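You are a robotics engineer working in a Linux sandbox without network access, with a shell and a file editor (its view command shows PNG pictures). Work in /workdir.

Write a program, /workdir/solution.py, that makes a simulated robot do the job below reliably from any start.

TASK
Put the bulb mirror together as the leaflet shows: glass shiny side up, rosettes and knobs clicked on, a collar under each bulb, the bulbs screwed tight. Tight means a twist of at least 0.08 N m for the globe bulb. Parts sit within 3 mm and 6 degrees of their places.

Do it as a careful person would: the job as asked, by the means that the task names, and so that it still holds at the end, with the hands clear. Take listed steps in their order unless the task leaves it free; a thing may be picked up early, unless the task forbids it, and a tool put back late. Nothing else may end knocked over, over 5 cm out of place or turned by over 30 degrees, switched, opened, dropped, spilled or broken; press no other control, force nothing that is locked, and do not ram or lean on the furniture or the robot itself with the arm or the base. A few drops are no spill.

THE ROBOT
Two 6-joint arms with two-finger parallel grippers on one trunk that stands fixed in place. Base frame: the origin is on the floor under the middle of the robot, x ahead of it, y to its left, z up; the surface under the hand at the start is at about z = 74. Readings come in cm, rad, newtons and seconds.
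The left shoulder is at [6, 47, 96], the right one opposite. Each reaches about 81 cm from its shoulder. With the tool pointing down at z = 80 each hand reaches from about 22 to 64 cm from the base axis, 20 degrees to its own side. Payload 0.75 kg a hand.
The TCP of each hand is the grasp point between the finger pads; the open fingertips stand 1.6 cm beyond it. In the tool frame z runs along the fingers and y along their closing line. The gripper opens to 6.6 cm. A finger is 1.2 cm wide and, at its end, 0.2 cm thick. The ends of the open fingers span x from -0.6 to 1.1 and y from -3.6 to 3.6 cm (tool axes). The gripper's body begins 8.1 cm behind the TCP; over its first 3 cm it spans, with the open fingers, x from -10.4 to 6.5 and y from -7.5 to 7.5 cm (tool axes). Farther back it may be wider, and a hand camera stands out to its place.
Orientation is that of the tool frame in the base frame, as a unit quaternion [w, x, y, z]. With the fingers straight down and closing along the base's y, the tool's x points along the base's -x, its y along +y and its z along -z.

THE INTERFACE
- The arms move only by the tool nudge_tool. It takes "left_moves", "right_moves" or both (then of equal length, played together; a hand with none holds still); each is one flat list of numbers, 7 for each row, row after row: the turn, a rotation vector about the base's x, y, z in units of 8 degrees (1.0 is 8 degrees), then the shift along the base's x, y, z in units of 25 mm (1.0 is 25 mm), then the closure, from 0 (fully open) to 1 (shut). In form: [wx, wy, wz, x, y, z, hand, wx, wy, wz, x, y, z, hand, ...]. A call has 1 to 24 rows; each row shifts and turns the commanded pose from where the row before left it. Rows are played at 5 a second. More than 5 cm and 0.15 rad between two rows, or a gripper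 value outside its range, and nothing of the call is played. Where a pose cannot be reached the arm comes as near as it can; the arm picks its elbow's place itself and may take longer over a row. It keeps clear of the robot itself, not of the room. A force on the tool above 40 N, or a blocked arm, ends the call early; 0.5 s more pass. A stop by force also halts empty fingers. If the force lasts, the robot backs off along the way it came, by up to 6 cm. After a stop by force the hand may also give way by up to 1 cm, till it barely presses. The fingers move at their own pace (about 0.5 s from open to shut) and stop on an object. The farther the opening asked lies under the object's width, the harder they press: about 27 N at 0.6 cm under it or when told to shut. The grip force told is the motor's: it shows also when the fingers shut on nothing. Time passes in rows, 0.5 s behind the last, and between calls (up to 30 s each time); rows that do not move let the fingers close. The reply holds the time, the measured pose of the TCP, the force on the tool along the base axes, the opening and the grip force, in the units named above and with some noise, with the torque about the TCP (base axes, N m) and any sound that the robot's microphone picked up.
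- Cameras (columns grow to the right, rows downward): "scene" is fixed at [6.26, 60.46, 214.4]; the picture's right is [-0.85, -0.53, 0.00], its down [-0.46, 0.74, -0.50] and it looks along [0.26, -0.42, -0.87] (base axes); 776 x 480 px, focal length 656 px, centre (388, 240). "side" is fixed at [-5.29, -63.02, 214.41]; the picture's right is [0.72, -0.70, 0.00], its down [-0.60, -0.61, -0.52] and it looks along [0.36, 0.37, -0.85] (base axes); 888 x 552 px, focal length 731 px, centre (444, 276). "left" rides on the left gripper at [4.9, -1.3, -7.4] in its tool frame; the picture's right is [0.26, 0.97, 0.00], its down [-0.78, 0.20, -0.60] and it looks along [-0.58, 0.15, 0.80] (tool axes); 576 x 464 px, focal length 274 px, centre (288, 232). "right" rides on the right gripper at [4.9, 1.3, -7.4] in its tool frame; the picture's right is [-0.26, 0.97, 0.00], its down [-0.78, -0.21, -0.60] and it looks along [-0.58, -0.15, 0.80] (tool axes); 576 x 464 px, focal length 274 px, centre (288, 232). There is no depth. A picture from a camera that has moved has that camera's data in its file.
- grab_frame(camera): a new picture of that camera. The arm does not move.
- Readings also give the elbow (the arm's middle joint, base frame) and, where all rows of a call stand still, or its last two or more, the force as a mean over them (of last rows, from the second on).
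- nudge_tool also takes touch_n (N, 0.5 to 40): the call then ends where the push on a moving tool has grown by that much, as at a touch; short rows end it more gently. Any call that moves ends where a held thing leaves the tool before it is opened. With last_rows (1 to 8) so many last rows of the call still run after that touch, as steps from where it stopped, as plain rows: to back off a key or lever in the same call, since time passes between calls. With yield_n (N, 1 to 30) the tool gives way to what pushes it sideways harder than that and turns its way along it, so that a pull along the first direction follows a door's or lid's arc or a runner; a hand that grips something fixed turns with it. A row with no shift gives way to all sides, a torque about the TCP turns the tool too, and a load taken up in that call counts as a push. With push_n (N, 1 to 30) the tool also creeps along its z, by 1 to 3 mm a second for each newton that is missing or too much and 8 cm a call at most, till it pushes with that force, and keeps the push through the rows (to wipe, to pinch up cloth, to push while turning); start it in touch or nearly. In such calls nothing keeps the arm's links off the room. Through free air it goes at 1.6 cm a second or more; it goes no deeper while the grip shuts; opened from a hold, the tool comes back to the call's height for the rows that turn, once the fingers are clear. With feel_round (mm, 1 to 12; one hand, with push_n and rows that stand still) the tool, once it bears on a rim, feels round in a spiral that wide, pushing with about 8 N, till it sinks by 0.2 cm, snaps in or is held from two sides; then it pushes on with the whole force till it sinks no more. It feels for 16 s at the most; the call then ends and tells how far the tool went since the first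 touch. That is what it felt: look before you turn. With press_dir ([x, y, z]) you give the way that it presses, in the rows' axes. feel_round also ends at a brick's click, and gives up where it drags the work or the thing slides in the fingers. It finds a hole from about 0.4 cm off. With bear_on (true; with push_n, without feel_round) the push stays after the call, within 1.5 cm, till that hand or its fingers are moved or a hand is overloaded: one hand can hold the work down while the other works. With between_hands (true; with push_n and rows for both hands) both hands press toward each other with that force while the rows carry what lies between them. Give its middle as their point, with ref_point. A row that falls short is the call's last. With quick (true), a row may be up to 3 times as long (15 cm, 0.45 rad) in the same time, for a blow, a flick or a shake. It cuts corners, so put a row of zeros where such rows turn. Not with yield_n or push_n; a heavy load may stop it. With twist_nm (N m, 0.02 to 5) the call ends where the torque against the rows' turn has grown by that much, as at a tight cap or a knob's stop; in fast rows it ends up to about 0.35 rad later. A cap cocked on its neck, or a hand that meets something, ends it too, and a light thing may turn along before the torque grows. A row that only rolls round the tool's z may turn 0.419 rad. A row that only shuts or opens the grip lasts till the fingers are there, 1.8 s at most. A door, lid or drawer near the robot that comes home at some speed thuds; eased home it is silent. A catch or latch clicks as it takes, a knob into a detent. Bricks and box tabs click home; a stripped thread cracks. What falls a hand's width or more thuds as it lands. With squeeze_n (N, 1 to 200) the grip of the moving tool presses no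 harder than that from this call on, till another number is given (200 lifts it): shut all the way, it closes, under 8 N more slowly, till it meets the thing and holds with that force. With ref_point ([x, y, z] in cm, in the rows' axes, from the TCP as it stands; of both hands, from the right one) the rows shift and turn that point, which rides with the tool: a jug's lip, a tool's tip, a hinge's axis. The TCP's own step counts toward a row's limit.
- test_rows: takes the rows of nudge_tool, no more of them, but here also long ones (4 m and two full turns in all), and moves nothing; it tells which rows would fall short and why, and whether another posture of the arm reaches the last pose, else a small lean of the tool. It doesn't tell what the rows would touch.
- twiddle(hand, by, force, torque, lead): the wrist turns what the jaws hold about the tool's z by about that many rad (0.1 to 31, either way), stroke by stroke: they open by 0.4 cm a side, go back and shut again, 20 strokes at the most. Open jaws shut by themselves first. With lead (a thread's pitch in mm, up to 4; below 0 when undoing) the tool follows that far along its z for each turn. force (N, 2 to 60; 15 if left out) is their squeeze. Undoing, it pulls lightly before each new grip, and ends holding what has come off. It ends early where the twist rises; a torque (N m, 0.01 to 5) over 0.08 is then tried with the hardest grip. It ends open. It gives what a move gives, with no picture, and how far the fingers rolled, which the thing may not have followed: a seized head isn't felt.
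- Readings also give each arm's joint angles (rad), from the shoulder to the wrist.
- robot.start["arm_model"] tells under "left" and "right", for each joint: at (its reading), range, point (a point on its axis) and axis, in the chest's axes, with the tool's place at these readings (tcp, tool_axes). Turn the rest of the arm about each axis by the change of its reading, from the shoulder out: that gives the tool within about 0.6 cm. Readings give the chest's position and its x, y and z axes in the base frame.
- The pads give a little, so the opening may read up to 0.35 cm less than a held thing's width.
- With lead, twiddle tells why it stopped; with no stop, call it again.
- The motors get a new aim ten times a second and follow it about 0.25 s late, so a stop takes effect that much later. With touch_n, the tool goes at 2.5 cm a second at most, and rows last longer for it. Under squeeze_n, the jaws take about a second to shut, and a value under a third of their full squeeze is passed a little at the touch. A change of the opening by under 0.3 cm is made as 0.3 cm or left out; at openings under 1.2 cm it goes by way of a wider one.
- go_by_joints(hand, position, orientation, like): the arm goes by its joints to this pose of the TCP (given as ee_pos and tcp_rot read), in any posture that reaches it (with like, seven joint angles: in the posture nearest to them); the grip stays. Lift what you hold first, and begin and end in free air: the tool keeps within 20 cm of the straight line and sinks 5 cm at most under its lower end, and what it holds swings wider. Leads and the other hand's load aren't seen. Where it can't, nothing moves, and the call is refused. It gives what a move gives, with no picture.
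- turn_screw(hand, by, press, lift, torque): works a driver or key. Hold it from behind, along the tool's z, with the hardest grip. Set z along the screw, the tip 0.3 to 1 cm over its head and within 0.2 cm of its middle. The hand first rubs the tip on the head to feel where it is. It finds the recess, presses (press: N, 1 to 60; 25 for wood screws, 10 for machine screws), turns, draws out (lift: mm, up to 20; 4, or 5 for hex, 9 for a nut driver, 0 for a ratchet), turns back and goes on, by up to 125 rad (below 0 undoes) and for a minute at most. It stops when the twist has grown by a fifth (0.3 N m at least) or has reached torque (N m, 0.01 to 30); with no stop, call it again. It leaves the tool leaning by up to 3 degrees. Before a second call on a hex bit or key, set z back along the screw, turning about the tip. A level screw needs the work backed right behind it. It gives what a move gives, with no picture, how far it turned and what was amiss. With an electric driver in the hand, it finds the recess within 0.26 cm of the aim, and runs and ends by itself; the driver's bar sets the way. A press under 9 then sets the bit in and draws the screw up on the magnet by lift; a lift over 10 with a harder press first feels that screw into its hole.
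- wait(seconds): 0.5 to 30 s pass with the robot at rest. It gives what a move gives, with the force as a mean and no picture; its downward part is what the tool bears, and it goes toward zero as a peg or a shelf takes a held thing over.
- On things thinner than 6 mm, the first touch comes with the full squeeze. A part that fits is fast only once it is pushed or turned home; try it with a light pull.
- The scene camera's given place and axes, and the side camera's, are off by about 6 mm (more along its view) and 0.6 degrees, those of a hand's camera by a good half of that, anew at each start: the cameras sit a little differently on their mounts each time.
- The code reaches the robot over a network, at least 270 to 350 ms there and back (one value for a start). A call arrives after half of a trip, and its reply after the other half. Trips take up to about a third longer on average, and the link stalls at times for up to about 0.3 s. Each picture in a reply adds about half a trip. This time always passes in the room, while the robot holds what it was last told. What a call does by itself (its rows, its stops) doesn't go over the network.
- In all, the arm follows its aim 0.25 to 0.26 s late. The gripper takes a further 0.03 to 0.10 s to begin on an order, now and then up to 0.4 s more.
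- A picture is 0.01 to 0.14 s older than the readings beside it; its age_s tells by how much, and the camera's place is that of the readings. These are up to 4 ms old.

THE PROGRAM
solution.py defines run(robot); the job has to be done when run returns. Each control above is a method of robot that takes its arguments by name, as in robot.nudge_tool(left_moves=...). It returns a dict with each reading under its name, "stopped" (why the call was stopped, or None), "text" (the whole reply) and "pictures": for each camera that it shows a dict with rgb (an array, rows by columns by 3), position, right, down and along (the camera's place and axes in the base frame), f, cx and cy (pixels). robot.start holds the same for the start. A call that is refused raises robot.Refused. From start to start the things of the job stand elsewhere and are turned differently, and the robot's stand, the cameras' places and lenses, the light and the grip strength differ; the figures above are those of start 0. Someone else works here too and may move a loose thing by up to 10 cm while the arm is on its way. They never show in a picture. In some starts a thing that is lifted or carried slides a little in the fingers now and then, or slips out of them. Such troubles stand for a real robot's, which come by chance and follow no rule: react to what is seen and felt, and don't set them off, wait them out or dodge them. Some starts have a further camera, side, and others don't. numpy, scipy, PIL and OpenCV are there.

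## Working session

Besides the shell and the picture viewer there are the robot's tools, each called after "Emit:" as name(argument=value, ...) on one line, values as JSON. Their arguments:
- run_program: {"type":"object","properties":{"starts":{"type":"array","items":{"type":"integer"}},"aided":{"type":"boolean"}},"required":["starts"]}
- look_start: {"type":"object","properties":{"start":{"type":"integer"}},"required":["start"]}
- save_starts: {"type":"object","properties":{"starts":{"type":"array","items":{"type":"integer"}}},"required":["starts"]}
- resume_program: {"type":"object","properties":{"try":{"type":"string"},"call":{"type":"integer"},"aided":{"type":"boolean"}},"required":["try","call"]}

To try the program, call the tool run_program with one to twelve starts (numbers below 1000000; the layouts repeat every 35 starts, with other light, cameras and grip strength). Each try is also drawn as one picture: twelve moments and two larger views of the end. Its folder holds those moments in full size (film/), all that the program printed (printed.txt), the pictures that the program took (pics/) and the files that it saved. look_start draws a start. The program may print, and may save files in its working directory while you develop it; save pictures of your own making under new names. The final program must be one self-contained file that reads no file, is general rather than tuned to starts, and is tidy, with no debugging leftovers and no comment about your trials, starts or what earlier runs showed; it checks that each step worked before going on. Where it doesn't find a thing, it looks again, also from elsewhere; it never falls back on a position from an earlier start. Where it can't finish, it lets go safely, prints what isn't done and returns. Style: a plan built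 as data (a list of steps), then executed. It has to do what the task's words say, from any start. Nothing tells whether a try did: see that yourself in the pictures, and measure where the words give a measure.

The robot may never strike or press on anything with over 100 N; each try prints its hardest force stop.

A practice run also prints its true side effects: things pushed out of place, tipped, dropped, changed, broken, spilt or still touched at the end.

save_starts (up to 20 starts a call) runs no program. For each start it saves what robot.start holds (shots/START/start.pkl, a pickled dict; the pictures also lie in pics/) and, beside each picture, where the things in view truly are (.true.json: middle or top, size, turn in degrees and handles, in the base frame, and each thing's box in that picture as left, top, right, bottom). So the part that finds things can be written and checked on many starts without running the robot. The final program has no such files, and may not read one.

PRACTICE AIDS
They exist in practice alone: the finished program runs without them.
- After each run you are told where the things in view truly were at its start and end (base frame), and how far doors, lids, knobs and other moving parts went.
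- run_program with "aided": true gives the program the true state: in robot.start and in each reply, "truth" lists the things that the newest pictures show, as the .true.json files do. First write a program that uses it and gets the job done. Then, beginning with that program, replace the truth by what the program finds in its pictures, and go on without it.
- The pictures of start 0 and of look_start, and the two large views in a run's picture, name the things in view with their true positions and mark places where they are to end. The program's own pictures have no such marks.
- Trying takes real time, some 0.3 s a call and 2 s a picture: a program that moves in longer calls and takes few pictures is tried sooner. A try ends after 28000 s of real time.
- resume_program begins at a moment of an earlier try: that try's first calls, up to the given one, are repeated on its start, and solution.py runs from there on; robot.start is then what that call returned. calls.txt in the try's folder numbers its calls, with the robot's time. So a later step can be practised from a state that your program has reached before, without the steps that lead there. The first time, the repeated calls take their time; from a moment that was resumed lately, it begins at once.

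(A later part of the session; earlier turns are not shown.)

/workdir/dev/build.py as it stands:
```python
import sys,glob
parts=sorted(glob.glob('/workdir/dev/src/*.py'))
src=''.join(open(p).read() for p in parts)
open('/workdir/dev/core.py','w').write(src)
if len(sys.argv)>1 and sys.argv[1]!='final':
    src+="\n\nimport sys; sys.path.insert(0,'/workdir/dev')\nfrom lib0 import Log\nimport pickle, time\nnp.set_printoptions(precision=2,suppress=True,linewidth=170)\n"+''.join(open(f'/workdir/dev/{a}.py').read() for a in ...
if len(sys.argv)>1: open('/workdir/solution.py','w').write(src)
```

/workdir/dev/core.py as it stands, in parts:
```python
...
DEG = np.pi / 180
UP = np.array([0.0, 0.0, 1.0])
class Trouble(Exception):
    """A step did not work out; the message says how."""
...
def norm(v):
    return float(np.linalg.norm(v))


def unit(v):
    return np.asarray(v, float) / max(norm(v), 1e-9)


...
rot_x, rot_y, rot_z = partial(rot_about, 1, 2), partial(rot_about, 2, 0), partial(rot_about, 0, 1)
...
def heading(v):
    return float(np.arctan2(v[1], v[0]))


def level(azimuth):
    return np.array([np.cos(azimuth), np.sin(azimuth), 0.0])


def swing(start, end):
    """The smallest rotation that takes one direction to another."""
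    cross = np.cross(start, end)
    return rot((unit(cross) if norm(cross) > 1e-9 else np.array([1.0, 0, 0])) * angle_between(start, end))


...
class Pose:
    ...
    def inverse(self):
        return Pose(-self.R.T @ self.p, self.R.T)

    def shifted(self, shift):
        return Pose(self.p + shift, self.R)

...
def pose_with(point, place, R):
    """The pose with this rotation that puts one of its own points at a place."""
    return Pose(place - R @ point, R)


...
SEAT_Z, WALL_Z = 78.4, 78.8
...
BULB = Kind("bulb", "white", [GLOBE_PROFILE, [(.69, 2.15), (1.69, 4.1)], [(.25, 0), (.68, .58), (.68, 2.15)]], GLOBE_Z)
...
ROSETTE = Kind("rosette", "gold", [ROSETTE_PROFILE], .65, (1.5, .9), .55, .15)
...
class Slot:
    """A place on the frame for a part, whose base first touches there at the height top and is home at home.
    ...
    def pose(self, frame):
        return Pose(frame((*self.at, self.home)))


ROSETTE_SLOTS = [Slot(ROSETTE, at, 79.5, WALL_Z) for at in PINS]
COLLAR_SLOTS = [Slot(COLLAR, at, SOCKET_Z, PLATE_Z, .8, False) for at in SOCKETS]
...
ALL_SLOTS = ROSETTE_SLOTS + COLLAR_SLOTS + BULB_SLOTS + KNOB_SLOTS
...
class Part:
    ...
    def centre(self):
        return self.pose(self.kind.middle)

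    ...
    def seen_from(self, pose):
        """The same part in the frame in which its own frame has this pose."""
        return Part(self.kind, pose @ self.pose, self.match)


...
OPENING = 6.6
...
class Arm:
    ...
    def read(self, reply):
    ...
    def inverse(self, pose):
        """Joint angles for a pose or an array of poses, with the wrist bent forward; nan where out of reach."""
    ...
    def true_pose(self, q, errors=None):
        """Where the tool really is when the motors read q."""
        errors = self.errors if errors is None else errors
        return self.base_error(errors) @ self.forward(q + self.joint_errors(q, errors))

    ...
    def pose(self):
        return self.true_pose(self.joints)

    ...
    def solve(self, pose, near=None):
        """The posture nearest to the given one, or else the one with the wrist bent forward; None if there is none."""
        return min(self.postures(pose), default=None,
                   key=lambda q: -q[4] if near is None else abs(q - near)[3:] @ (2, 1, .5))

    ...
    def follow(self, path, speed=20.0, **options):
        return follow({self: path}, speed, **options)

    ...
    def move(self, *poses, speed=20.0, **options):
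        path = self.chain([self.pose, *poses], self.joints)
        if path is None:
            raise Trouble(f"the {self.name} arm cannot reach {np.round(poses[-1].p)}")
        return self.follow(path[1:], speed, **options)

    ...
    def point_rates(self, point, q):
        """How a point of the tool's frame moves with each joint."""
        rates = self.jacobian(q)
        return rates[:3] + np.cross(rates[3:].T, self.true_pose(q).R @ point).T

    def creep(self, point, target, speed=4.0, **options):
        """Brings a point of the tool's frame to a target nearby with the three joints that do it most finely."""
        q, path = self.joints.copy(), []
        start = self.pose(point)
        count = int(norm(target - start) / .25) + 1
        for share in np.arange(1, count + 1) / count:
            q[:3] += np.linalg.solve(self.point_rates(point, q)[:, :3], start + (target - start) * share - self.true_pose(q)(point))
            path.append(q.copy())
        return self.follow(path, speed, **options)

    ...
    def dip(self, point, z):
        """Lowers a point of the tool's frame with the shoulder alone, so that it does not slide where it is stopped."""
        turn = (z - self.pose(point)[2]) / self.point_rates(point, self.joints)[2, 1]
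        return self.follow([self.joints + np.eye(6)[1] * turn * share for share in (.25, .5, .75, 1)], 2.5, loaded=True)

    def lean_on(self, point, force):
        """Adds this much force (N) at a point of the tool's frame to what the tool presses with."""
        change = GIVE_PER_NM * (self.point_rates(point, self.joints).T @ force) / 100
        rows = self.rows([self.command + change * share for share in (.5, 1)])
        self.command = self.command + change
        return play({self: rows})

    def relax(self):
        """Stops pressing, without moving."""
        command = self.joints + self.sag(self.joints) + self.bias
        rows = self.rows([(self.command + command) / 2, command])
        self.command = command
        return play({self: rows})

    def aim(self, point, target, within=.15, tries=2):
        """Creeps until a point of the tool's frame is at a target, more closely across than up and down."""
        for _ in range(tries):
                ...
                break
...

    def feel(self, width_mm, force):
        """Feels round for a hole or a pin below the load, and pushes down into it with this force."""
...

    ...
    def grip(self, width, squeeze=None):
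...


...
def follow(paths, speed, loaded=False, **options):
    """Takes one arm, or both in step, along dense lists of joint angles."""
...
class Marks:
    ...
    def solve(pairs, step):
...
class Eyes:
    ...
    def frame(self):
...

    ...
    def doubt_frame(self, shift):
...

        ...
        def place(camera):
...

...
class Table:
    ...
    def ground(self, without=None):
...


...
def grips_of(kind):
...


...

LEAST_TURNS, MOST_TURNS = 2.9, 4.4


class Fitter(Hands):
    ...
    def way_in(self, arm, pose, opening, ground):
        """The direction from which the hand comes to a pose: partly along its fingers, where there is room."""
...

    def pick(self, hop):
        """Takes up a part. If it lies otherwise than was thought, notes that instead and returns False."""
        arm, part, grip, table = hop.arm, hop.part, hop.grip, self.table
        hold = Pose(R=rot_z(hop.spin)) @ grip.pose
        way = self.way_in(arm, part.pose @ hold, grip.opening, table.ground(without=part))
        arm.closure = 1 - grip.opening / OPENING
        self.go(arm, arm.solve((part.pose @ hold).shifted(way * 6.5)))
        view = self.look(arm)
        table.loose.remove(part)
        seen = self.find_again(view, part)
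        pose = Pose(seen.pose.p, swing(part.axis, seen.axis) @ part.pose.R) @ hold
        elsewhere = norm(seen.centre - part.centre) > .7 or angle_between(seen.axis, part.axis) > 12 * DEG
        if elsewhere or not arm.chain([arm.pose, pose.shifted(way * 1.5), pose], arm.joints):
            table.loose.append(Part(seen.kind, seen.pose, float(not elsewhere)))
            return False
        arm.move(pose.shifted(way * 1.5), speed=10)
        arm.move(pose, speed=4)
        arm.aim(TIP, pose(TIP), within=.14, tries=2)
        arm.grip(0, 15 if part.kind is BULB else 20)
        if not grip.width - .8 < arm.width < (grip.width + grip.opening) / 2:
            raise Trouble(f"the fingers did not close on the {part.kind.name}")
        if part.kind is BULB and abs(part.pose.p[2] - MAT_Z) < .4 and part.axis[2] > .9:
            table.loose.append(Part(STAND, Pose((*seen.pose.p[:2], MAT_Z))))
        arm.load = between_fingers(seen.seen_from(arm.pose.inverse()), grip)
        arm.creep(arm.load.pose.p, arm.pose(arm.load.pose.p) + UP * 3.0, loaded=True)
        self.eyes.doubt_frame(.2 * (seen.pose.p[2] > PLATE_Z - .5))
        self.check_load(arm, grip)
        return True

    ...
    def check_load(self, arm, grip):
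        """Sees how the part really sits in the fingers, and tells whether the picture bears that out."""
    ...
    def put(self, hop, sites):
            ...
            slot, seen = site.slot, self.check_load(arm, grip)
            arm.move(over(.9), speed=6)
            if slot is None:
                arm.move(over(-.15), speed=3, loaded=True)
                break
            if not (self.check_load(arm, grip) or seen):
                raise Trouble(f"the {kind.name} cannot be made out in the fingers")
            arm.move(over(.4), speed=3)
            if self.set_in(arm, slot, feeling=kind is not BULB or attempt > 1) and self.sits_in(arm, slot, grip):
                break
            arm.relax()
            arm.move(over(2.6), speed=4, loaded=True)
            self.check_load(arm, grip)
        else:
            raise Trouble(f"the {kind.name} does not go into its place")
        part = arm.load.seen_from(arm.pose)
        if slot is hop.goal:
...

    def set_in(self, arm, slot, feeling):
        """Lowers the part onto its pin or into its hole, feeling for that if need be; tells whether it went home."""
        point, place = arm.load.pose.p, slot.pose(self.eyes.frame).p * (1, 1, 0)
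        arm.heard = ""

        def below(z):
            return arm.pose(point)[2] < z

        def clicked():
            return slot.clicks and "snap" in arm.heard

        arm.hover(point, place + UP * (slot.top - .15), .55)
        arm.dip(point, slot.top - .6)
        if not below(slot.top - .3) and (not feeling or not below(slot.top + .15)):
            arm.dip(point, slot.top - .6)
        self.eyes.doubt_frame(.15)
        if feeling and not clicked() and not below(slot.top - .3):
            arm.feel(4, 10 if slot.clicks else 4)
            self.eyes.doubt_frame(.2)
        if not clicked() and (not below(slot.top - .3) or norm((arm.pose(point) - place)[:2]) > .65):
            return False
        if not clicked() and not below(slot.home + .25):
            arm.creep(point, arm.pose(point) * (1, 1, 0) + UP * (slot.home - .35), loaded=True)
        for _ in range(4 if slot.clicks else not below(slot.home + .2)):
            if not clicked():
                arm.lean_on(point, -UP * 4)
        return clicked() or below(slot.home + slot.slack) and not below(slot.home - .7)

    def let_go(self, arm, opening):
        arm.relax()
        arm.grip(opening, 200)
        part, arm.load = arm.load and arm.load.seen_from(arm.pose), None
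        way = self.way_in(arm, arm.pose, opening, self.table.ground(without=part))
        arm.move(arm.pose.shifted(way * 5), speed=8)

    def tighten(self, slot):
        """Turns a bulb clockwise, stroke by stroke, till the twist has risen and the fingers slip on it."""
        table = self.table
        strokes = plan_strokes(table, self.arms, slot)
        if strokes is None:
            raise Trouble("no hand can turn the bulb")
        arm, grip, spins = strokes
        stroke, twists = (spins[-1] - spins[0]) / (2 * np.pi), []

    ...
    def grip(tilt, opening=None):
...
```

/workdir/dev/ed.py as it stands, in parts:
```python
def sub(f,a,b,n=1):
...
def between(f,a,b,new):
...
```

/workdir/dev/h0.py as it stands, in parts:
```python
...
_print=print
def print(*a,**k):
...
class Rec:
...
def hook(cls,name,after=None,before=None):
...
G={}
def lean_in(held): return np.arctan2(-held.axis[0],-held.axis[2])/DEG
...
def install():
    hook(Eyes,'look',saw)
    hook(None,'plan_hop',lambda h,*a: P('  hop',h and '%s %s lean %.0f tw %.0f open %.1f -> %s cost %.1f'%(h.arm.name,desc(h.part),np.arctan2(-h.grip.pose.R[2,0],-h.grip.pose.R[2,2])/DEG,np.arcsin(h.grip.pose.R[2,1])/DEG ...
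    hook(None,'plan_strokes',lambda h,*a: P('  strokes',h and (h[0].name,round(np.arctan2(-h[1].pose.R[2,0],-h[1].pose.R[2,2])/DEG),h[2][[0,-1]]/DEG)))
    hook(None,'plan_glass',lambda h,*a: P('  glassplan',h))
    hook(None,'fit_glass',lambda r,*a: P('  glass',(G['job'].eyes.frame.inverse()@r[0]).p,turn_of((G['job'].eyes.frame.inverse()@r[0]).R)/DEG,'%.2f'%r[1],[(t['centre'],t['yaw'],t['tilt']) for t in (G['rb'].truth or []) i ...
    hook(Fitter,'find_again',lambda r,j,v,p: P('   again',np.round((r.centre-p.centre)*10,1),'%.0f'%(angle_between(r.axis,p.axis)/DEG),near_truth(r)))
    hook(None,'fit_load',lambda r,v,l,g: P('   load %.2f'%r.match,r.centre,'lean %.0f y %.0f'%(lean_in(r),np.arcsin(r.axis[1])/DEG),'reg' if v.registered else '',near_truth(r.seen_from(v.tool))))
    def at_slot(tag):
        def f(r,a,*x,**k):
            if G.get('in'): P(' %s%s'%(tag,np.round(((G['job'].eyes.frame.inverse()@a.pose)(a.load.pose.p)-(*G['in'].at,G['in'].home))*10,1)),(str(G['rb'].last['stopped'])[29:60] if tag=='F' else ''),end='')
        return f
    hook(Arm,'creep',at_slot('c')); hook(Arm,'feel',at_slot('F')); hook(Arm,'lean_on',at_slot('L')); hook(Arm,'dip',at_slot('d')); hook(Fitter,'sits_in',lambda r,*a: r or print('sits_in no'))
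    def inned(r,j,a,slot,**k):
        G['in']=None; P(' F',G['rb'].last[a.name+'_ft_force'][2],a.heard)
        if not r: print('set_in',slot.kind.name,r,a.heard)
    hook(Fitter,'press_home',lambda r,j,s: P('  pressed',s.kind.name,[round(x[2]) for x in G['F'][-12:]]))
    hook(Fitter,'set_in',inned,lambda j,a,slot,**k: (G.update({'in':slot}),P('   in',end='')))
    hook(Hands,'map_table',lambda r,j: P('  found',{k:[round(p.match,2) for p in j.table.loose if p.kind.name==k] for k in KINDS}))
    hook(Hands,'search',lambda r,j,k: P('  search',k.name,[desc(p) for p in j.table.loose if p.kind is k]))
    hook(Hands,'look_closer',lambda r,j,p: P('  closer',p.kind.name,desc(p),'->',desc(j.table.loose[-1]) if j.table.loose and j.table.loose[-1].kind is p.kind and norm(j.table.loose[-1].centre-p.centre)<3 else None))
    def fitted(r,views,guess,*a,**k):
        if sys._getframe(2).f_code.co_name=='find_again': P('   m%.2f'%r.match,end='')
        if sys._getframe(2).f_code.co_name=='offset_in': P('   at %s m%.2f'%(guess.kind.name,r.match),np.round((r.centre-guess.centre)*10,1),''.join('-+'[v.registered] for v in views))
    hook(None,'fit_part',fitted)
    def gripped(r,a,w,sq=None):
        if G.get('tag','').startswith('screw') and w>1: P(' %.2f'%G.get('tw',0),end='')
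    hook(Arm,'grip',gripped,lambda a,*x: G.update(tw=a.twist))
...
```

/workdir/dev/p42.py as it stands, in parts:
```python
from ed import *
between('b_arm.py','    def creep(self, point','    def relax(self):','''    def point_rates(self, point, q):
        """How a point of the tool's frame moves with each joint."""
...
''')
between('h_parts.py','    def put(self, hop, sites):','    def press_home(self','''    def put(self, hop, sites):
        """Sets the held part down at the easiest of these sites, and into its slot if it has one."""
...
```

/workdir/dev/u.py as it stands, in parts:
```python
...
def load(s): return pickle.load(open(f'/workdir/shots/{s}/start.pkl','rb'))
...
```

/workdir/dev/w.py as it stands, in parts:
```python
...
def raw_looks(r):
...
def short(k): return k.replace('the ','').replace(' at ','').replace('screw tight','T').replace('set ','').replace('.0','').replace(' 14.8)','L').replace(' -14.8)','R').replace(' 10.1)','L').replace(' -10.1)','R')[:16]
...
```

```bash
cd /workdir/dev; python3 - <<'E'
from w import *
for r in ('31_44','31_49','31_53'):
    print(r,[(L['n'],L['arm'][0],short(L['tag'])) for L in raw_looks(r) if 100<L['n']<215 and L['S']['arms'][L['arm']=='right'][6] and L['reg']][:14])
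E
cat > e1.py <<'E'
def slide(arm,point,place,depth,together):
    q=arm.joints.copy(); start=arm.pose(point); target=np.array([*place[:2],start[2]]); path=[]
    for s in (.25,.5,.75,1):
        q[:3]+=np.linalg.solve(arm.point_rates(point,q)[:,:3],start+(target-start)*s-arm.true_pose(q)(point)); path.append(q.copy())
    turn=np.eye(6)[1]*-depth/arm.point_rates(point,arm.joints)[2,1]
    path=[p+turn*min(1,2*s) for p,s in zip(path,(.25,.5,.75,1))] if together else path+[q+turn*s for s in (.5,1)]
    arm.follow(path,2.5,loaded=True)
def experiment(job):
    arm=next(a for a in job.arms if a.load); grip=grips_of(arm.load.kind)[0]; kind=arm.load.kind
    slot=min((s for s in ALL_SLOTS if s.kind is kind),key=lambda s:norm(s.pose(job.eyes.frame).p-arm.pose(arm.load.pose.p))); top=slot.top+.1
    arm.grip(0,200); job.check_load(arm,grip); R=arm.pose.R; f0=job.eyes.state[:3].copy()
    def over(h): return pose_with(arm.load.pose.p,slot.pose(job.eyes.frame).p*(1,1,0)+UP*(top+h),swing(R@arm.load.axis,UP)@R)
    for trial in range(18):
        arm.move(over(1.0),speed=4); job.check_load(arm,grip); point=arm.load.pose.p; place=slot.pose(job.eyes.frame).p*(1,1,0); mode=trial%2; arm.heard=''
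        az=heading(place-arm.shoulder); s=''
        def show(t): return ' %s%s'%(t,str(np.round(rot_z(az).T@(arm.pose(point)-place-UP*top)*10).astype(int)).replace('  ',' '))
        arm.move(over(.4),speed=3); s+=show('m'); arm.dip(point,top-.4); s+=show('d')
        for k in range(6):
            if arm.pose(point)[2]<top-.33: break
            off=(arm.pose(point)-place)*(1,1,0)
            slide(arm,point,place-unit(off)*.08-level(az)*.05,.35,mode); s+=show('')
        _print(mode,s,'lean %.0f z %.1f'%(lean_in(arm.load),arm.load.centre[2]),arm.heard)
        if arm.heard: break
        arm.relax(); arm.move(arm.pose.shifted(UP*1.2),speed=3,loaded=True)
    _print('frame',job.eyes.state[:3]-f0)
E
```

```text
31_44 [(146, 'l', 'rosette(12.6,L'), (148, 'l', 'rosette(12.6,L'), (169, 'l', 'rosette(12.6,R'), (171, 'l', 'rosette(12.6,R'), (187, 'l', 'rosette(-7.6,L'), (189, 'l', 'rosette(-7.6,L'), (199, 'l', 'rosette(-7.6,L'), (202, 'l', 'rosette(-7.6,L'), (205, 'l', 'rosette(-7.6,L'), (207, 'l', 'rosette(-7.6,L')]
31_49 [(129, 'l', 'rosette(12.6,L'), (131, 'l', 'rosette(12.6,L'), (133, 'l', 'rosette(12.6,L'), (150, 'l', 'rosette(12.6,R'), (163, 'r', 'rosette(12.6,R'), (165, 'r', 'rosette(12.6,R'), (167, 'r', 'rosette(12.6,R'), (176, 'r', 'rosette(12.6,R'), (194, 'l', 'rosette(-7.6,L'), (196, 'l', 'rosette(-7.6,L'), (198, 'l', 'rosette(-7.6,L')]
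31_53 [(114, 'l', 'rosette(12.6,L'), (116, 'l', 'rosette(12.6,L'), (125, 'l', 'rosette(12.6,L'), (127, 'l', 'rosette(12.6,L'), (129, 'l', 'rosette(12.6,L')]
```

```bash
cd /workdir/dev; echo '{"49":{"at":["031_start49",167]},"44":{"at":["031_start44",171]},"53":{"at":["031_start53",116]}}' > cfg.json; python3 build.py h0 e1; sed -n '165,168p' ../runs/031_start49/calls.txt | cut -c1-100
```

```text
165 336.6 s grab_frame
166 338.5 s nudge_tool
167 338.8 s grab_frame
168 340.3 s nudge_tool
```

Emit:
resume_program(try="031_start49", call=167)

```text
start 49: the program ran to its end; ended at 642 s after 179 calls; force stops 0; side effects: rosette1 is still touched; picture: runs/033_start49/film.png
truly, at the start (base frame, cm): bulb mirror frame middle [45.9, 0.1, 76.8], turned -89.0 degrees; square looking glass middle [50.5, 31.3, 76.8], turned -90.0 degrees; bulb collar middle [39.5, -26.0, 75.9], turned -91.0 degrees; bulb collar middle [39.4, -32.6, 75.9], turned -91.0 degrees; bulb collar middle [39.3, -39.2, 75.9], turned -91.0 degrees; bulb collar middle [32.5, -25.9, 75.9], turned -91.0 degrees; bulb collar middle [32.4, -32.5, 75.9], turned -91.0 degrees; bulb collar middle [28.9, -43.4, 75.6], turned -152.0 degrees; globe bulb middle [67.6, -35.4, 75.7], turned 16.0 degrees; globe bulb middle [50.2, -21.4, 76.0], turned 145.0 degrees; globe bulb middle [69.4, -23.4, 75.7], turned 67.0 degrees; globe bulb middle [44.9, -28.2, 76.5], turned -113.0 degrees; globe bulb middle [48.4, -32.7, 78.6], turned -91.0 degrees; globe bulb middle [48.3, -39.3, 78.6], turned -91.0 degrees; corner rosette middle [39.6, 40.7, 75.5], turned 96.0 degrees; corner rosette middle [34.6, 40.5, 75.5], turned -121.0 degrees
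truly, at the end (base frame, cm): bulb mirror frame middle [45.9, 0.1, 76.8], turned -89.0 degrees; square looking glass middle [48.4, 0.2, 78.6], turned -89.0 degrees; bulb collar middle [39.5, -26.0, 75.9], turned -91.0 degrees; bulb collar middle [39.4, -32.6, 75.9], turned -91.0 degrees; bulb collar middle [39.3, -39.2, 75.9], turned -91.0 degrees; bulb collar middle [32.5, -25.9, 75.9], turned -91.0 degrees; bulb collar middle [32.4, -32.5, 75.9], turned -91.0 degrees; bulb collar middle [28.9, -43.4, 75.6], turned -152.0 degrees; globe bulb middle [67.6, -35.4, 75.7], turned 16.0 degrees; globe bulb middle [50.2, -21.4, 76.0], turned 145.0 degrees; globe bulb middle [69.4, -23.4, 75.7], turned 67.0 degrees; globe bulb middle [45.0, -28.1, 76.5], turned -113.0 degrees; globe bulb middle [48.4, -32.7, 78.6], turned -91.0 degrees; globe bulb middle [48.3, -39.3, 78.6], turned -91.0 degrees; corner rosette middle [58.6, -9.8, 80.8], turned 25.0 degrees; corner rosette middle [34.5, 40.5, 75.5], turned -121.0 degrees
0  m[1 1 5] d[0 0 2] [-2 0 0] [1 0 3] [-4 0 0] [1 0 3] [-2 0 0] [1 1 5] lean 27 z 1.4 
1  m[0 0 4] d[-1 0 0] [ 0 0 -1] [ 0 0 -2] [ 0 0 -3] lean 26 z 1.4 
0  m[ 0 -1 6] d[-3 0 0] [0 0 1] [-4 0 0] [-1 1 -1] [ 0 -1 -1] [-1 0 -2] [-1 0 -1] lean 26 z 1.4 
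1  m[0 0 8] d[-1 0 -1] [ 1 0 -3] [ 1 0 -6] lean 26 z 1.4 
0  m[0 1 5] d[-1 1 0] [2 0 2] [-2 -1 0] [3 0 1] [-1 0 -1] [2 0 2] [-1 0 0] lean 26 z 1.4 
1  m[2 0 9] d[ 0 0 -2] [ 0 0 -4] lean 26 z 1.4 
0  m[ 0 -1 3] d[-1 -1 0] [2 0 3] [-3 1 0] [0 0 2] [0 1 3] [-2 -2 0] [0 1 1] lean 26 z 1.4 
1  m[ 1 -1 9] d[-1 0 -1] [ 2 0 -1] [ 2 0 -1] [ 0 0 -4] lean 26 z 1.4 
0  m[ 0 -1 4] d[-1 0 0] [-2 -1 0] [ 1 -1 3] [-3 0 0] [-2 0 1] [0 0 3] [-5 0 0] lean 27 z 1.4 
1  m[2 1 7] d[ 0 1 -2] [ 0 0 -3] lean 27 z 1.4 
0  m[0 0 6] d[-1 -1 0] [ 0 0 -1] [ 0 0 -2] [ 0 0 -1] [ 0 0 -1] [ 2 -1 -1] [ 0 0 -1] lean 27 z 1.4 
1  m[1 0 7] d[ 1 0 -2] [ 0 0 -2] [ 0 0 -4] lean 27 z 1.4 
0  m[ 0 -1 4] d[-1 -2 0] [-1 1 1] [-1 0 -1] [-1 0 -1] [-1 0 -1] [-1 0 -1] [-1 0 -1] lean 27 z 1.4 
1  m[ 2 -1 9] d[ 1 -1 0] [-3 0 0] [-2 1 0] [-2 1 0] [-2 0 0] [-2 0 0] [-2 0 0] lean 27 z 1.4 
0  m[0 1 4] d[ 0 0 -1] [ 0 0 -3] [ 0 0 -6] lean 24 z 1.4 
1  m[ 2 -2 8] d[ 0 0 -1] [ 0 0 -3] [ 1 0 -6] lean 24 z 1.4 
0  m[ 1 -1 8] d[ 1 0 -2] [ 0 0 -5] lean 24 z 1.4 
1  m[ 1 -1 6] d[ 0 -1 0] [-1 1 -1] [2 1 0] [ 1 1 -2] [ 0 0 -4] lean 24 z 1.4 
frame [ 0.01 -0.02 -0.  ]
```

Emit:
resume_program(try="031_start53", call=116)

```text
start 53: the program ran to its end; ended at 536 s after 186 calls; force stops 0; side effects: rosette1 is still touched; picture: runs/034_start53/film.png
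truly, at the start (base frame, cm): bulb mirror frame middle [41.0, 15.4, 76.8], turned -89.0 degrees; square looking glass middle [50.1, 46.6, 76.8], turned -88.0 degrees; bulb collar middle [38.9, -7.7, 75.9], turned 70.0 degrees; bulb collar middle [40.4, -16.6, 75.9], turned -88.0 degrees; bulb collar middle [40.5, -23.2, 75.9], turned -88.0 degrees; bulb collar middle [28.9, -7.2, 75.7], turned -72.0 degrees; bulb collar middle [33.4, -16.7, 75.9], turned -88.0 degrees; bulb collar middle [31.9, -27.8, 75.7], turned 28.0 degrees; globe bulb middle [69.8, -14.1, 75.7], turned -20.0 degrees; globe bulb middle [56.4, -16.1, 78.6], turned -88.0 degrees; globe bulb middle [65.3, -26.1, 75.7], turned -149.0 degrees; globe bulb middle [49.2, -9.7, 78.6], turned -88.0 degrees; globe bulb middle [49.4, -16.3, 78.6], turned -88.0 degrees; globe bulb middle [49.5, -22.9, 78.6], turned -88.0 degrees; corner rosette middle [36.7, 54.1, 75.5], turned -88.0 degrees; corner rosette middle [36.9, 48.8, 75.5], turned -88.0 degrees
truly, at the end (base frame, cm): bulb mirror frame middle [41.0, 15.4, 76.8], turned -89.0 degrees; square looking glass middle [43.6, 15.4, 78.6], turned -89.0 degrees; bulb collar middle [38.9, -7.7, 75.9], turned 70.0 degrees; bulb collar middle [40.4, -16.6, 75.9], turned -88.0 degrees; bulb collar middle [40.5, -23.2, 75.9], turned -88.0 degrees; bulb collar middle [28.9, -7.2, 75.7], turned -72.0 degrees; bulb collar middle [33.4, -16.7, 75.9], turned -88.0 degrees; bulb collar middle [31.9, -27.8, 75.7], turned 28.0 degrees; globe bulb middle [69.8, -14.1, 75.7], turned -20.0 degrees; globe bulb middle [56.4, -16.1, 78.6], turned -88.0 degrees; globe bulb middle [65.3, -26.1, 75.7], turned -149.0 degrees; globe bulb middle [49.2, -9.7, 78.6], turned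 -88.0 degrees; globe bulb middle [49.4, -16.3, 78.6], turned -88.0 degrees; globe bulb middle [49.5, -22.9, 78.6], turned -88.0 degrees; corner rosette middle [53.2, 25.7, 81.2], turned 122.0 degrees; corner rosette middle [37.2, 48.8, 75.5], turned -87.0 degrees
0  m[1 4 3] d[0 4 1] [-1 -1 0] [-1 -1 0] [-1 -1 0] [-1 -1 0] [-1 0 0] [ 0 0 -1] lean -4 z 0.9 
1  m[1 1 6] d[1 1 0] [ 0 -1 -3] [ 0 0 -5] lean -4 z 0.9 
0  m[0 1 6] d[-1 2 1] [ 1 -1 -2] [ 0 0 -5] lean -4 z 0.9 
1  m[0 0 6] d[-2 2 2] [-2 2 1] [-1 1 1] [-1 0 1] [ 1 -1 0] [ 0 0 -2] [ 0 0 -2] lean -4 z 0.9 
0  m[-1 0 5] d[-3 0 1] [2 0 0] [ 0 0 -4] lean -4 z 1.0 
1  m[0 0 5] d[-1 0 0] [0 0 0] [ 1 -1 0] [ 0 0 -3] [ 0 0 -4] lean -4 z 0.9 
0  m[-2 0 3] d[-2 0 1] [2 0 1] [ 0 0 -1] [ 0 0 -1] [ 0 0 -2] [ 0 0 -2] [ 0 0 -4] lean -4 z 0.9 
1  m[1 0 5] d[-1 0 1] [ 0 0 -1] [ 1 -1 -2] [ 0 -1 -3] [ 0 -1 -4] lean -4 z 0.9 
0  m[-1 -1 4] d[-1 -1 1] [1 0 1] [-1 0 1] [0 0 0] [0 0 0] [1 0 0] [ 0 0 -3] lean -4 z 0.9 
1  m[-1 2 4] d[-2 2 2] [ 0 -1 2] [ 0 -1 -1] [ 0 0 -1] [ 0 0 -3] [ 0 0 -4] lean -4 z 0.9 
0  m[-1 0 2] d[-2 0 2] [2 0 3] [-1 0 0] [1 0 1] [ 0 0 -1] [ 0 0 -1] [0 0 0] lean -4 z 0.9 
1  m[0 0 7] d[-2 0 2] [ 0 -1 -1] [ 0 0 -5] lean -4 z 0.9 
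0  m[-1 1 4] d[-1 1 1] [ 0 0 -1] [ 0 0 -2] [ 0 0 -3] [ 0 0 -4] lean -4 z 0.9 
1  m[-3 -2 2] d[-1 -1 1] [-1 0 1] [1 0 1] [0 0 0] [ 0 0 -1] [ 0 0 -1] [ 0 0 -1] lean -4 z 0.9 
0  m[ 2 1 10] d[0 0 0] [ 0 0 -5] lean -4 z 0.9 
1  m[0 0 4] d[-1 -1 1] [ 0 -1 0] [ 0 0 -2] [ 0 0 -2] [ 0 0 -2] [ 0 0 -3] [ 0 0 -3] lean -4 z 0.9 
0  m[2 1 6] d[1 0 0] [ 0 0 -2] [ 0 0 -4] lean -4 z 0.9 
1  m[0 0 3] d[-1 0 1] [ 0 -1 1] [-1 0 0] [0 0 0] [0 0 0] [0 0 0] [ 0 0 -1] lean -4 z 0.9 
frame [ 0.01 -0.02 -0.  ]
```

```bash
cd /workdir/dev; cat > p43.py <<'E'
from ed import *
between('b_arm.py','    def creep(self, point','    def lean_on(self','''    def creeping(self, point, target):
        """Joint angles that take a point of the tool's frame to a target nearby, by the three joints that do it most finely."""
        q, path, start = self.joints.copy(), [], self.pose(point)
        for goal in np.linspace(start, target, int(norm(target - start) / .2) + 3)[1:]:
            q[:3] += np.linalg.solve(self.point_rates(point, q)[:, :3], goal - self.true_pose(q)(point))
            path.append(q.copy())
        return np.array(path)

    def creep(self, point, target, speed=4.0, **options):
        return self.follow(self.creeping(point, target), speed, **options)

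    def slide(self, point, place, depth):
        """Takes a point of the tool's frame across to a place, while the shoulder alone presses it lightly down."""
        path = self.creeping(point, np.append(place[:2], self.pose(point)[2]))
        path[:, 1] -= depth / self.point_rates(point, self.joints)[2, 1] * np.minimum(np.linspace(0, 2, len(path) + 1)[1:], 1)
        return self.follow(path, 2.5, loaded=True)

''')
between('h_parts.py','    def set_in(self, arm','    def tighten(self','''    def set_in(self, arm, slot, feeling):
        """Lowers the part onto its pin or into its hole, seeking that if need be; tells whether it went home."""
        point, place = arm.load.pose.p, slot.pose(self.eyes.frame).p * (1, 1, 0)
        arm.heard = ""

        def below(z):
            return arm.pose(point)[2] < z

        def near(distance):
            return norm((arm.pose(point) - place)[:2]) < distance

        def clicked():
            return slot.clicks and "snap" in arm.heard

        def entered():
            return clicked() or below(slot.top - .33)

        arm.aim(point, place + UP * (slot.top + .4), within=.17)
        self.eyes.doubt_frame(.15)
        if slot.kind is BULB:
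            arm.creep(point, place + UP * (slot.top - .9), speed=2, loaded=True)
        for offset in [] if slot.kind is BULB else SEEKING:
            arm.slide(point, place + offset, .45 + max(arm.pose(point)[2] - slot.top, 0))
            for _ in range(2):
                if not entered() and near(.15 + norm(offset)):
                    arm.lean_on(point, -UP * 3)
            if entered():
                break
        if feeling and not entered():
            arm.feel(4, 4)
            self.eyes.doubt_frame(.2)
        if not (clicked() or entered() and near(.5)):
            return False
        if not clicked() and not below(slot.home + .3):
            arm.creep(point, arm.pose(point) * (1, 1, 0) + UP * (slot.home - .35), loaded=True)
        for _ in range(4 if slot.clicks else not below(slot.home + .2)):
            if not clicked() and not below(slot.home - .3):
                arm.lean_on(point, -UP * 4)
        return clicked() or below(slot.home + slot.slack) and not below(slot.home - .7)

    def let_go(self, arm, opening):
        """Opens the fingers and draws the hand up; where it catches on something, it tries again with them wide open."""
        arm.relax()
        part, arm.load = arm.load and arm.load.seen_from(arm.pose), None
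        start = arm.pose
        for way in (self.way_in(arm, start, opening, self.table.ground(without=part)), UP, -start.R[:, 2]):
            arm.grip(opening, 200)
            arm.move(start.shifted(way * 5), speed=8, loaded=True)
            if norm(arm.pose.p - start.p - way * 5) < 2:
                return
            self.eyes.doubt_frame(.7)
            arm.move(start, speed=4, loaded=True)
            opening = OPENING
        raise Trouble(f"the {arm.name} hand does not come clear")

''')
sub('h_parts.py','feeling=kind is not BULB or attempt > 1','feeling=attempt > 1')
sub('h_parts.py','''LEAST_TURNS, MOST_TURNS = 2.9, 4.4
''','''LEAST_TURNS, MOST_TURNS = 2.9, 4.4
SEEKING = [np.zeros(3)] * 3 + [level(turn * 144 * DEG) * .18 for turn in range(5)]
''')
sub('h_parts.py','''        arm.grip(0, 15 if part.kind is BULB else 20)
''','''        arm.grip(0, 15 if part.kind is BULB else 20)
        if hop.goal.clicks:
            arm.grip(0, 200)
''')
sub('a_base.py','Slot(ROSETTE, at, 79.5, WALL_Z)','Slot(ROSETTE, at, 79.6, WALL_Z)')
s=open('h0.py').read()
s=s.replace("hook(Arm,'dip',at_slot('d'))","hook(Arm,'slide',at_slot('s'))")
s=s.replace("np.round(((G['job'].eyes.frame.inverse()@a.pose)(a.load.pose.p)-(*G['in'].at,G['in'].home))*10,1))","np.round(((G['job'].eyes.frame.inverse()@a.pose)(a.load.pose.p)-(*G['in'].at,G['in'].home))*10).astype(int))")
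open('h0.py','w').write(s)
E
PYTHONPATH=. python3 p43.py; cat > e1.py <<'E'
def experiment(job):
    arm=next(a for a in job.arms if a.load); grip=grips_of(arm.load.kind)[0]; kind=arm.load.kind
    slot=min((s for s in ALL_SLOTS if s.kind is kind),key=lambda s:norm(s.pose(job.eyes.frame).p-arm.pose(arm.load.pose.p))); top=slot.top
    arm.grip(0,200); job.check_load(arm,grip); R=arm.pose.R; f0=job.eyes.state[:3].copy()
    def over(h): return pose_with(arm.load.pose.p,slot.pose(job.eyes.frame).p*(1,1,0)+UP*(top+h),swing(R@arm.load.axis,UP)@R)
    rng=np.random.default_rng(1)
    for trial in range(16):
        arm.move(over(1.0),speed=4); job.check_load(arm,grip); point=arm.load.pose.p; place=slot.pose(job.eyes.frame).p*(1,1,0); arm.heard=''
        az=heading(place-arm.shoulder); s=''; true=place.copy(); err=level(trial*2.4)*(0,.1,.2,.1)[trial%4]; place=place+err
        def show(t): return ' %s%s'%(t,str(np.round(rot_z(az).T@(arm.pose(point)-true-UP*top)*10).astype(int)).replace('  ',' ').replace('[ ','['))
        entered=lambda: arm.pose(point)[2]<top-.33
        arm.move(over(.4).shifted(err),speed=3); arm.aim(point,place+UP*(top+.4),within=.17); s+=show('m')
        for offset in SEEKING:
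            arm.slide(point,place+offset,.45+max(arm.pose(point)[2]-top,0)); s+=show('')
            for _ in range(2):
                if not entered() and norm((arm.pose(point)-place)[:2])<.15+norm(offset): arm.lean_on(point,-UP*3); s+=show('L')
            if entered(): break
        _print('%.0f'%(norm(err)*10),s,'lean %.0f z %.1f'%(lean_in(arm.load),arm.load.centre[2]),arm.heard)
        if arm.heard: break
        arm.relax(); arm.move(arm.pose.shifted(UP*1.2),speed=3,loaded=True)
    _print('frame',job.eyes.state[:3]-f0)
E
python3 build.py h0 e1; python3 lint.py core.py
```

```text
undefined []
unused ['run', 'on_level']
long [1065, 1081, 1154, 1229, 1440, 1904, 1956, 2196, 2201] lines 2473
```

Emit:
resume_program(try="031_start49", call=167)

```text
start 49: the program crashed; ended at 400 s after 40 calls; force stops 0; side effects: rosette1 is still touched; picture: runs/035_start49/film.png
truly, at the start (base frame, cm): bulb mirror frame middle [45.9, 0.1, 76.8], turned -89.0 degrees; square looking glass middle [50.5, 31.3, 76.8], turned -90.0 degrees; bulb collar middle [39.5, -26.0, 75.9], turned -91.0 degrees; bulb collar middle [39.4, -32.6, 75.9], turned -91.0 degrees; bulb collar middle [39.3, -39.2, 75.9], turned -91.0 degrees; bulb collar middle [32.5, -25.9, 75.9], turned -91.0 degrees; bulb collar middle [32.4, -32.5, 75.9], turned -91.0 degrees; bulb collar middle [28.9, -43.4, 75.6], turned -152.0 degrees; globe bulb middle [67.6, -35.4, 75.7], turned 16.0 degrees; globe bulb middle [50.2, -21.4, 76.0], turned 145.0 degrees; globe bulb middle [69.4, -23.4, 75.7], turned 67.0 degrees; globe bulb middle [44.9, -28.2, 76.5], turned -113.0 degrees; globe bulb middle [48.4, -32.7, 78.6], turned -91.0 degrees; globe bulb middle [48.3,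 -39.3, 78.6], turned -91.0 degrees; corner rosette middle [39.6, 40.7, 75.5], turned 96.0 degrees; corner rosette middle [34.6, 40.5, 75.5], turned -121.0 degrees
truly, at the end (base frame, cm): bulb mirror frame middle [45.5, -0.1, 77.2], turned -90.0 degrees; square looking glass middle [47.9, -0.1, 79.1], turned -90.0 degrees; bulb collar middle [39.5, -26.0, 75.9], turned -91.0 degrees; bulb collar middle [39.4, -32.6, 75.9], turned -91.0 degrees; bulb collar middle [39.3, -39.2, 75.9], turned -91.0 degrees; bulb collar middle [32.5, -25.9, 75.9], turned -91.0 degrees; bulb collar middle [32.4, -32.5, 75.9], turned -91.0 degrees; bulb collar middle [28.9, -43.4, 75.6], turned -152.0 degrees; globe bulb middle [67.6, -35.4, 75.7], turned 16.0 degrees; globe bulb middle [50.6, -22.0, 76.0], turned 134.0 degrees; globe bulb middle [69.4, -23.4, 75.7], turned 67.0 degrees; globe bulb middle [44.9, -28.2, 76.5], turned -113.0 degrees; globe bulb middle [48.4, -32.7, 78.6], turned -91.0 degrees; globe bulb middle [48.3, -39.3, 78.6], turned -91.0 degrees; corner rosette middle [57.9, -10.3, 80.4], turned 27.0 degrees; corner rosette middle [34.5, 40.5, 75.5], turned -121.0 degrees
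0  m[1 0 5] [-3 -2 1] [2 2 2] [1 3 0] [3 -2 2] [0 1 -2] L[-1 1 -2] L[0 1 -1] [0 1 -2] L[-1 0 -2] L[-1 0 -2] [-1 1 -3] L[-1 0 -5] lean 26 z 1.4 
1  m[0 2 3] [1 1 1] [-6 1 -1] [-4 1 -1] [0 1 -2] L[1 1 -3] L[2 0 -5] lean 16 z 1.3 
2  m[0 -1 2] [-9 -1 -7] lean 18 z 1.5 
Traceback (most recent call last):
  File "solution.py", line 2571, in run
    G.update(rb=rb,job=job,vf=open('looks.pkl','wb')); install(); return experiment(job)
                                                                         ~~~~~~~~~~^^^^^
  File "solution.py", line 2599, in experiment
    arm.move(over(.4).shifted(err),speed=3); arm.aim(point,place+UP*(top+.4),within=.17); s+=show('m')
    ~~~~~~~~^^^^^^^^^^^^^^^^^^^^^^^^^^^^^^^
  File "solution.py", line 433, in move
    raise Trouble(f"the {self.name} arm cannot reach {np.round(poses[-1].p)}")
<run_path>.Trouble: the right arm cannot reach [ 60. -10.  82.]
```

Emit:
resume_program(try="031_start44", call=171)

```text
start 44: the program crashed; ended at 646 s after 193 calls; force stops 0; side effects: rosette2 is still touched; picture: runs/036_start44/film.png
truly, at the start (base frame, cm): bulb mirror frame middle [42.6, 4.0, 76.8], turned -89.0 degrees; square looking glass middle [51.0, 36.6, 76.8], turned -91.0 degrees; bulb collar middle [40.8, -20.9, 75.9], turned -90.0 degrees; bulb collar middle [40.8, -27.5, 75.9], turned -90.0 degrees; bulb collar middle [42.4, -38.3, 75.7], turned 115.0 degrees; bulb collar middle [31.0, -18.6, 75.9], turned 19.0 degrees; bulb collar middle [33.8, -27.5, 75.9], turned -90.0 degrees; bulb collar middle [35.1, -37.3, 75.9], turned -103.0 degrees; globe bulb middle [64.2, -22.0, 75.7], turned -169.0 degrees; globe bulb middle [56.8, -27.5, 78.6], turned -90.0 degrees; globe bulb middle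 [59.6, -39.4, 75.7], turned 162.0 degrees; globe bulb middle [49.8, -20.9, 78.6], turned -90.0 degrees; globe bulb middle [49.8, -27.5, 78.6], turned -90.0 degrees; globe bulb middle [49.8, -34.1, 78.6], turned -90.0 degrees; corner rosette middle [38.0, 44.8, 75.5], turned -91.0 degrees; corner rosette middle [37.9, 39.5, 75.5], turned -91.0 degrees
truly, at the end (base frame, cm): bulb mirror frame middle [42.6, 4.0, 76.8], turned -89.0 degrees; square looking glass middle [45.2, 4.1, 78.6], turned -89.0 degrees; bulb collar middle [40.8, -20.9, 75.9], turned -90.0 degrees; bulb collar middle [40.8, -27.5, 75.9], turned -90.0 degrees; bulb collar middle [42.4, -38.3, 75.7], turned 115.0 degrees; bulb collar middle [31.0, -18.6, 75.9], turned 19.0 degrees; bulb collar middle [33.8, -27.5, 75.9], turned -90.0 degrees; bulb collar middle [35.1, -37.3, 75.9], turned -103.0 degrees; globe bulb middle [64.2, -22.0, 75.7], turned -169.0 degrees; globe bulb middle [56.8, -27.5, 78.6], turned -90.0 degrees; globe bulb middle [59.6, -39.4, 75.7], turned 162.0 degrees; globe bulb middle [49.8, -20.9, 78.6], turned -90.0 degrees; globe bulb middle [49.8, -27.5, 78.6], turned -90.0 degrees; globe bulb middle [49.8, -34.1, 78.6], turned -90.0 degrees; corner rosette middle [38.0, 44.8, 75.5], turned -91.0 degrees; corner rosette middle [55.5, -5.9, 82.1], turned -11.0 degrees
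0  m[-1 0 3] [0 1 4] L[-1 0 -1] L[-1 0 -2] [2 0 1] [2 1 3] [0 2 0] L[1 2 0] L[-1 1 -2] [0 -2 0] L[-1 -1 -2] L[-1 0 -2] [2 -1 3] L[2 -2 -1] L[2 -2 -1] [0 0 1] L[-1 1 -1] L[-2 1 -2] [1 -3 4] L[1 -3 -1] lean 49 z 1.5 
1  m[1 -1 7] [-2 -1 -2] L[-3 -1 -2] [-3 -1 -2] [-1 0 -1] L[-1 1 -2] L[-1 1 -2] [0 1 -2] L[1 2 -3] L[1 1 -6] lean 48 z 1.7 
2  m[1 -1 7] [0 0 -2] [1 0 -3] [1 1 -3] [1 1 -6] lean 45 z 1.6 
1  m[0 2 5] [-1 1 1] L[-1 0 -2] L[-1 0 -3] [0 1 -5] lean 46 z 1.6 
0  m[0 1 3] [-1 0 -3] L[-1 0 -4] lean 47 z 1.5 
1  m[1 0 6] [0 0 -3] L[0 0 -4] lean 45 z 1.6 
2  m[-2 0 3] [-2 0 2] L[-3 2 -2] [-2 1 -1] L[-2 0 -2] L[-2 0 -2] [-2 0 -2] L[-2 0 -2] L[-3 0 -3] [-2 1 -2] L[-1 1 -3] L[-1 1 -3] lean 46 z 1.7 
1  m[0 -1 1] [-1 1 -2] [-1 0 -3] [1 1 -6] lean 41 z 1.6 
0  m[0 1 4] [-1 0 -3] L[-1 0 -6] lean 41 z 1.6 
1  m[-1 -1 4] [-1 -1 5] L[-3 0 -1] [-2 0 1] L[-2 -1 -1] L[-2 0 -2] [-1 1 -3] L[-1 1 -3] L[-1 1 -3] [-1 1 -1] L[-1 0 -4] lean 41 z 1.6 
2  m[0 -2 -1] [1 0 -2] L[2 1 -3] L[1 1 -6] lean 41 z 1.6 
1  m[-1 0 3] [0 0 1] L[-1 0 -2] L[-1 1 -3] [-1 1 -2] L[-1 2 -2] L[-1 1 -4] lean 49 z 1.5 
0  m[1 -1 6] [-2 0 -2] [-1 0 -2] L[-1 0 -7] lean 49 z 1.5 
1  m[1 0 8] [-1 1 -2] [1 1 -2] L[2 1 -2] L[2 1 -3] [0 1 -6] lean 46 z 1.5 
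2  m[-2 0 2] [-3 0 -1] L[-3 1 -1] L[-3 1 -2] [-3 1 -1] [-4 1 -1] [-3 1 -1] L[-2 2 -1] L[-1 2 -2] [-8 1 -2] [-3 1 0] L[-3 1 -2] L[-2 1 -3] [-3 0 -3] L[-4 1 -2] L[-6 1 -2] [-5 0 -1] L[-4 -1 -2] L[-4 0 -3] lean 45 z 1.6 
Traceback (most recent call last):
  File "solution.py", line 2571, in run
    G.update(rb=rb,job=job,vf=open('looks.pkl','wb')); install(); return experiment(job)
                                                                         ~~~~~~~~~~^^^^^
  File "solution.py", line 2599, in experiment
    arm.move(over(.4).shifted(err),speed=3); arm.aim(point,place+UP*(top+.4),within=.17); s+=show('m')
    ~~~~~~~~^^^^^^^^^^^^^^^^^^^^^^^^^^^^^^^
  File "solution.py", line 433, in move
    raise Trouble(f"the {self.name} arm cannot reach {np.round(poses[-1].p)}")
<run_path>.Trouble: the left arm cannot reach [55. -6. 82.]
```

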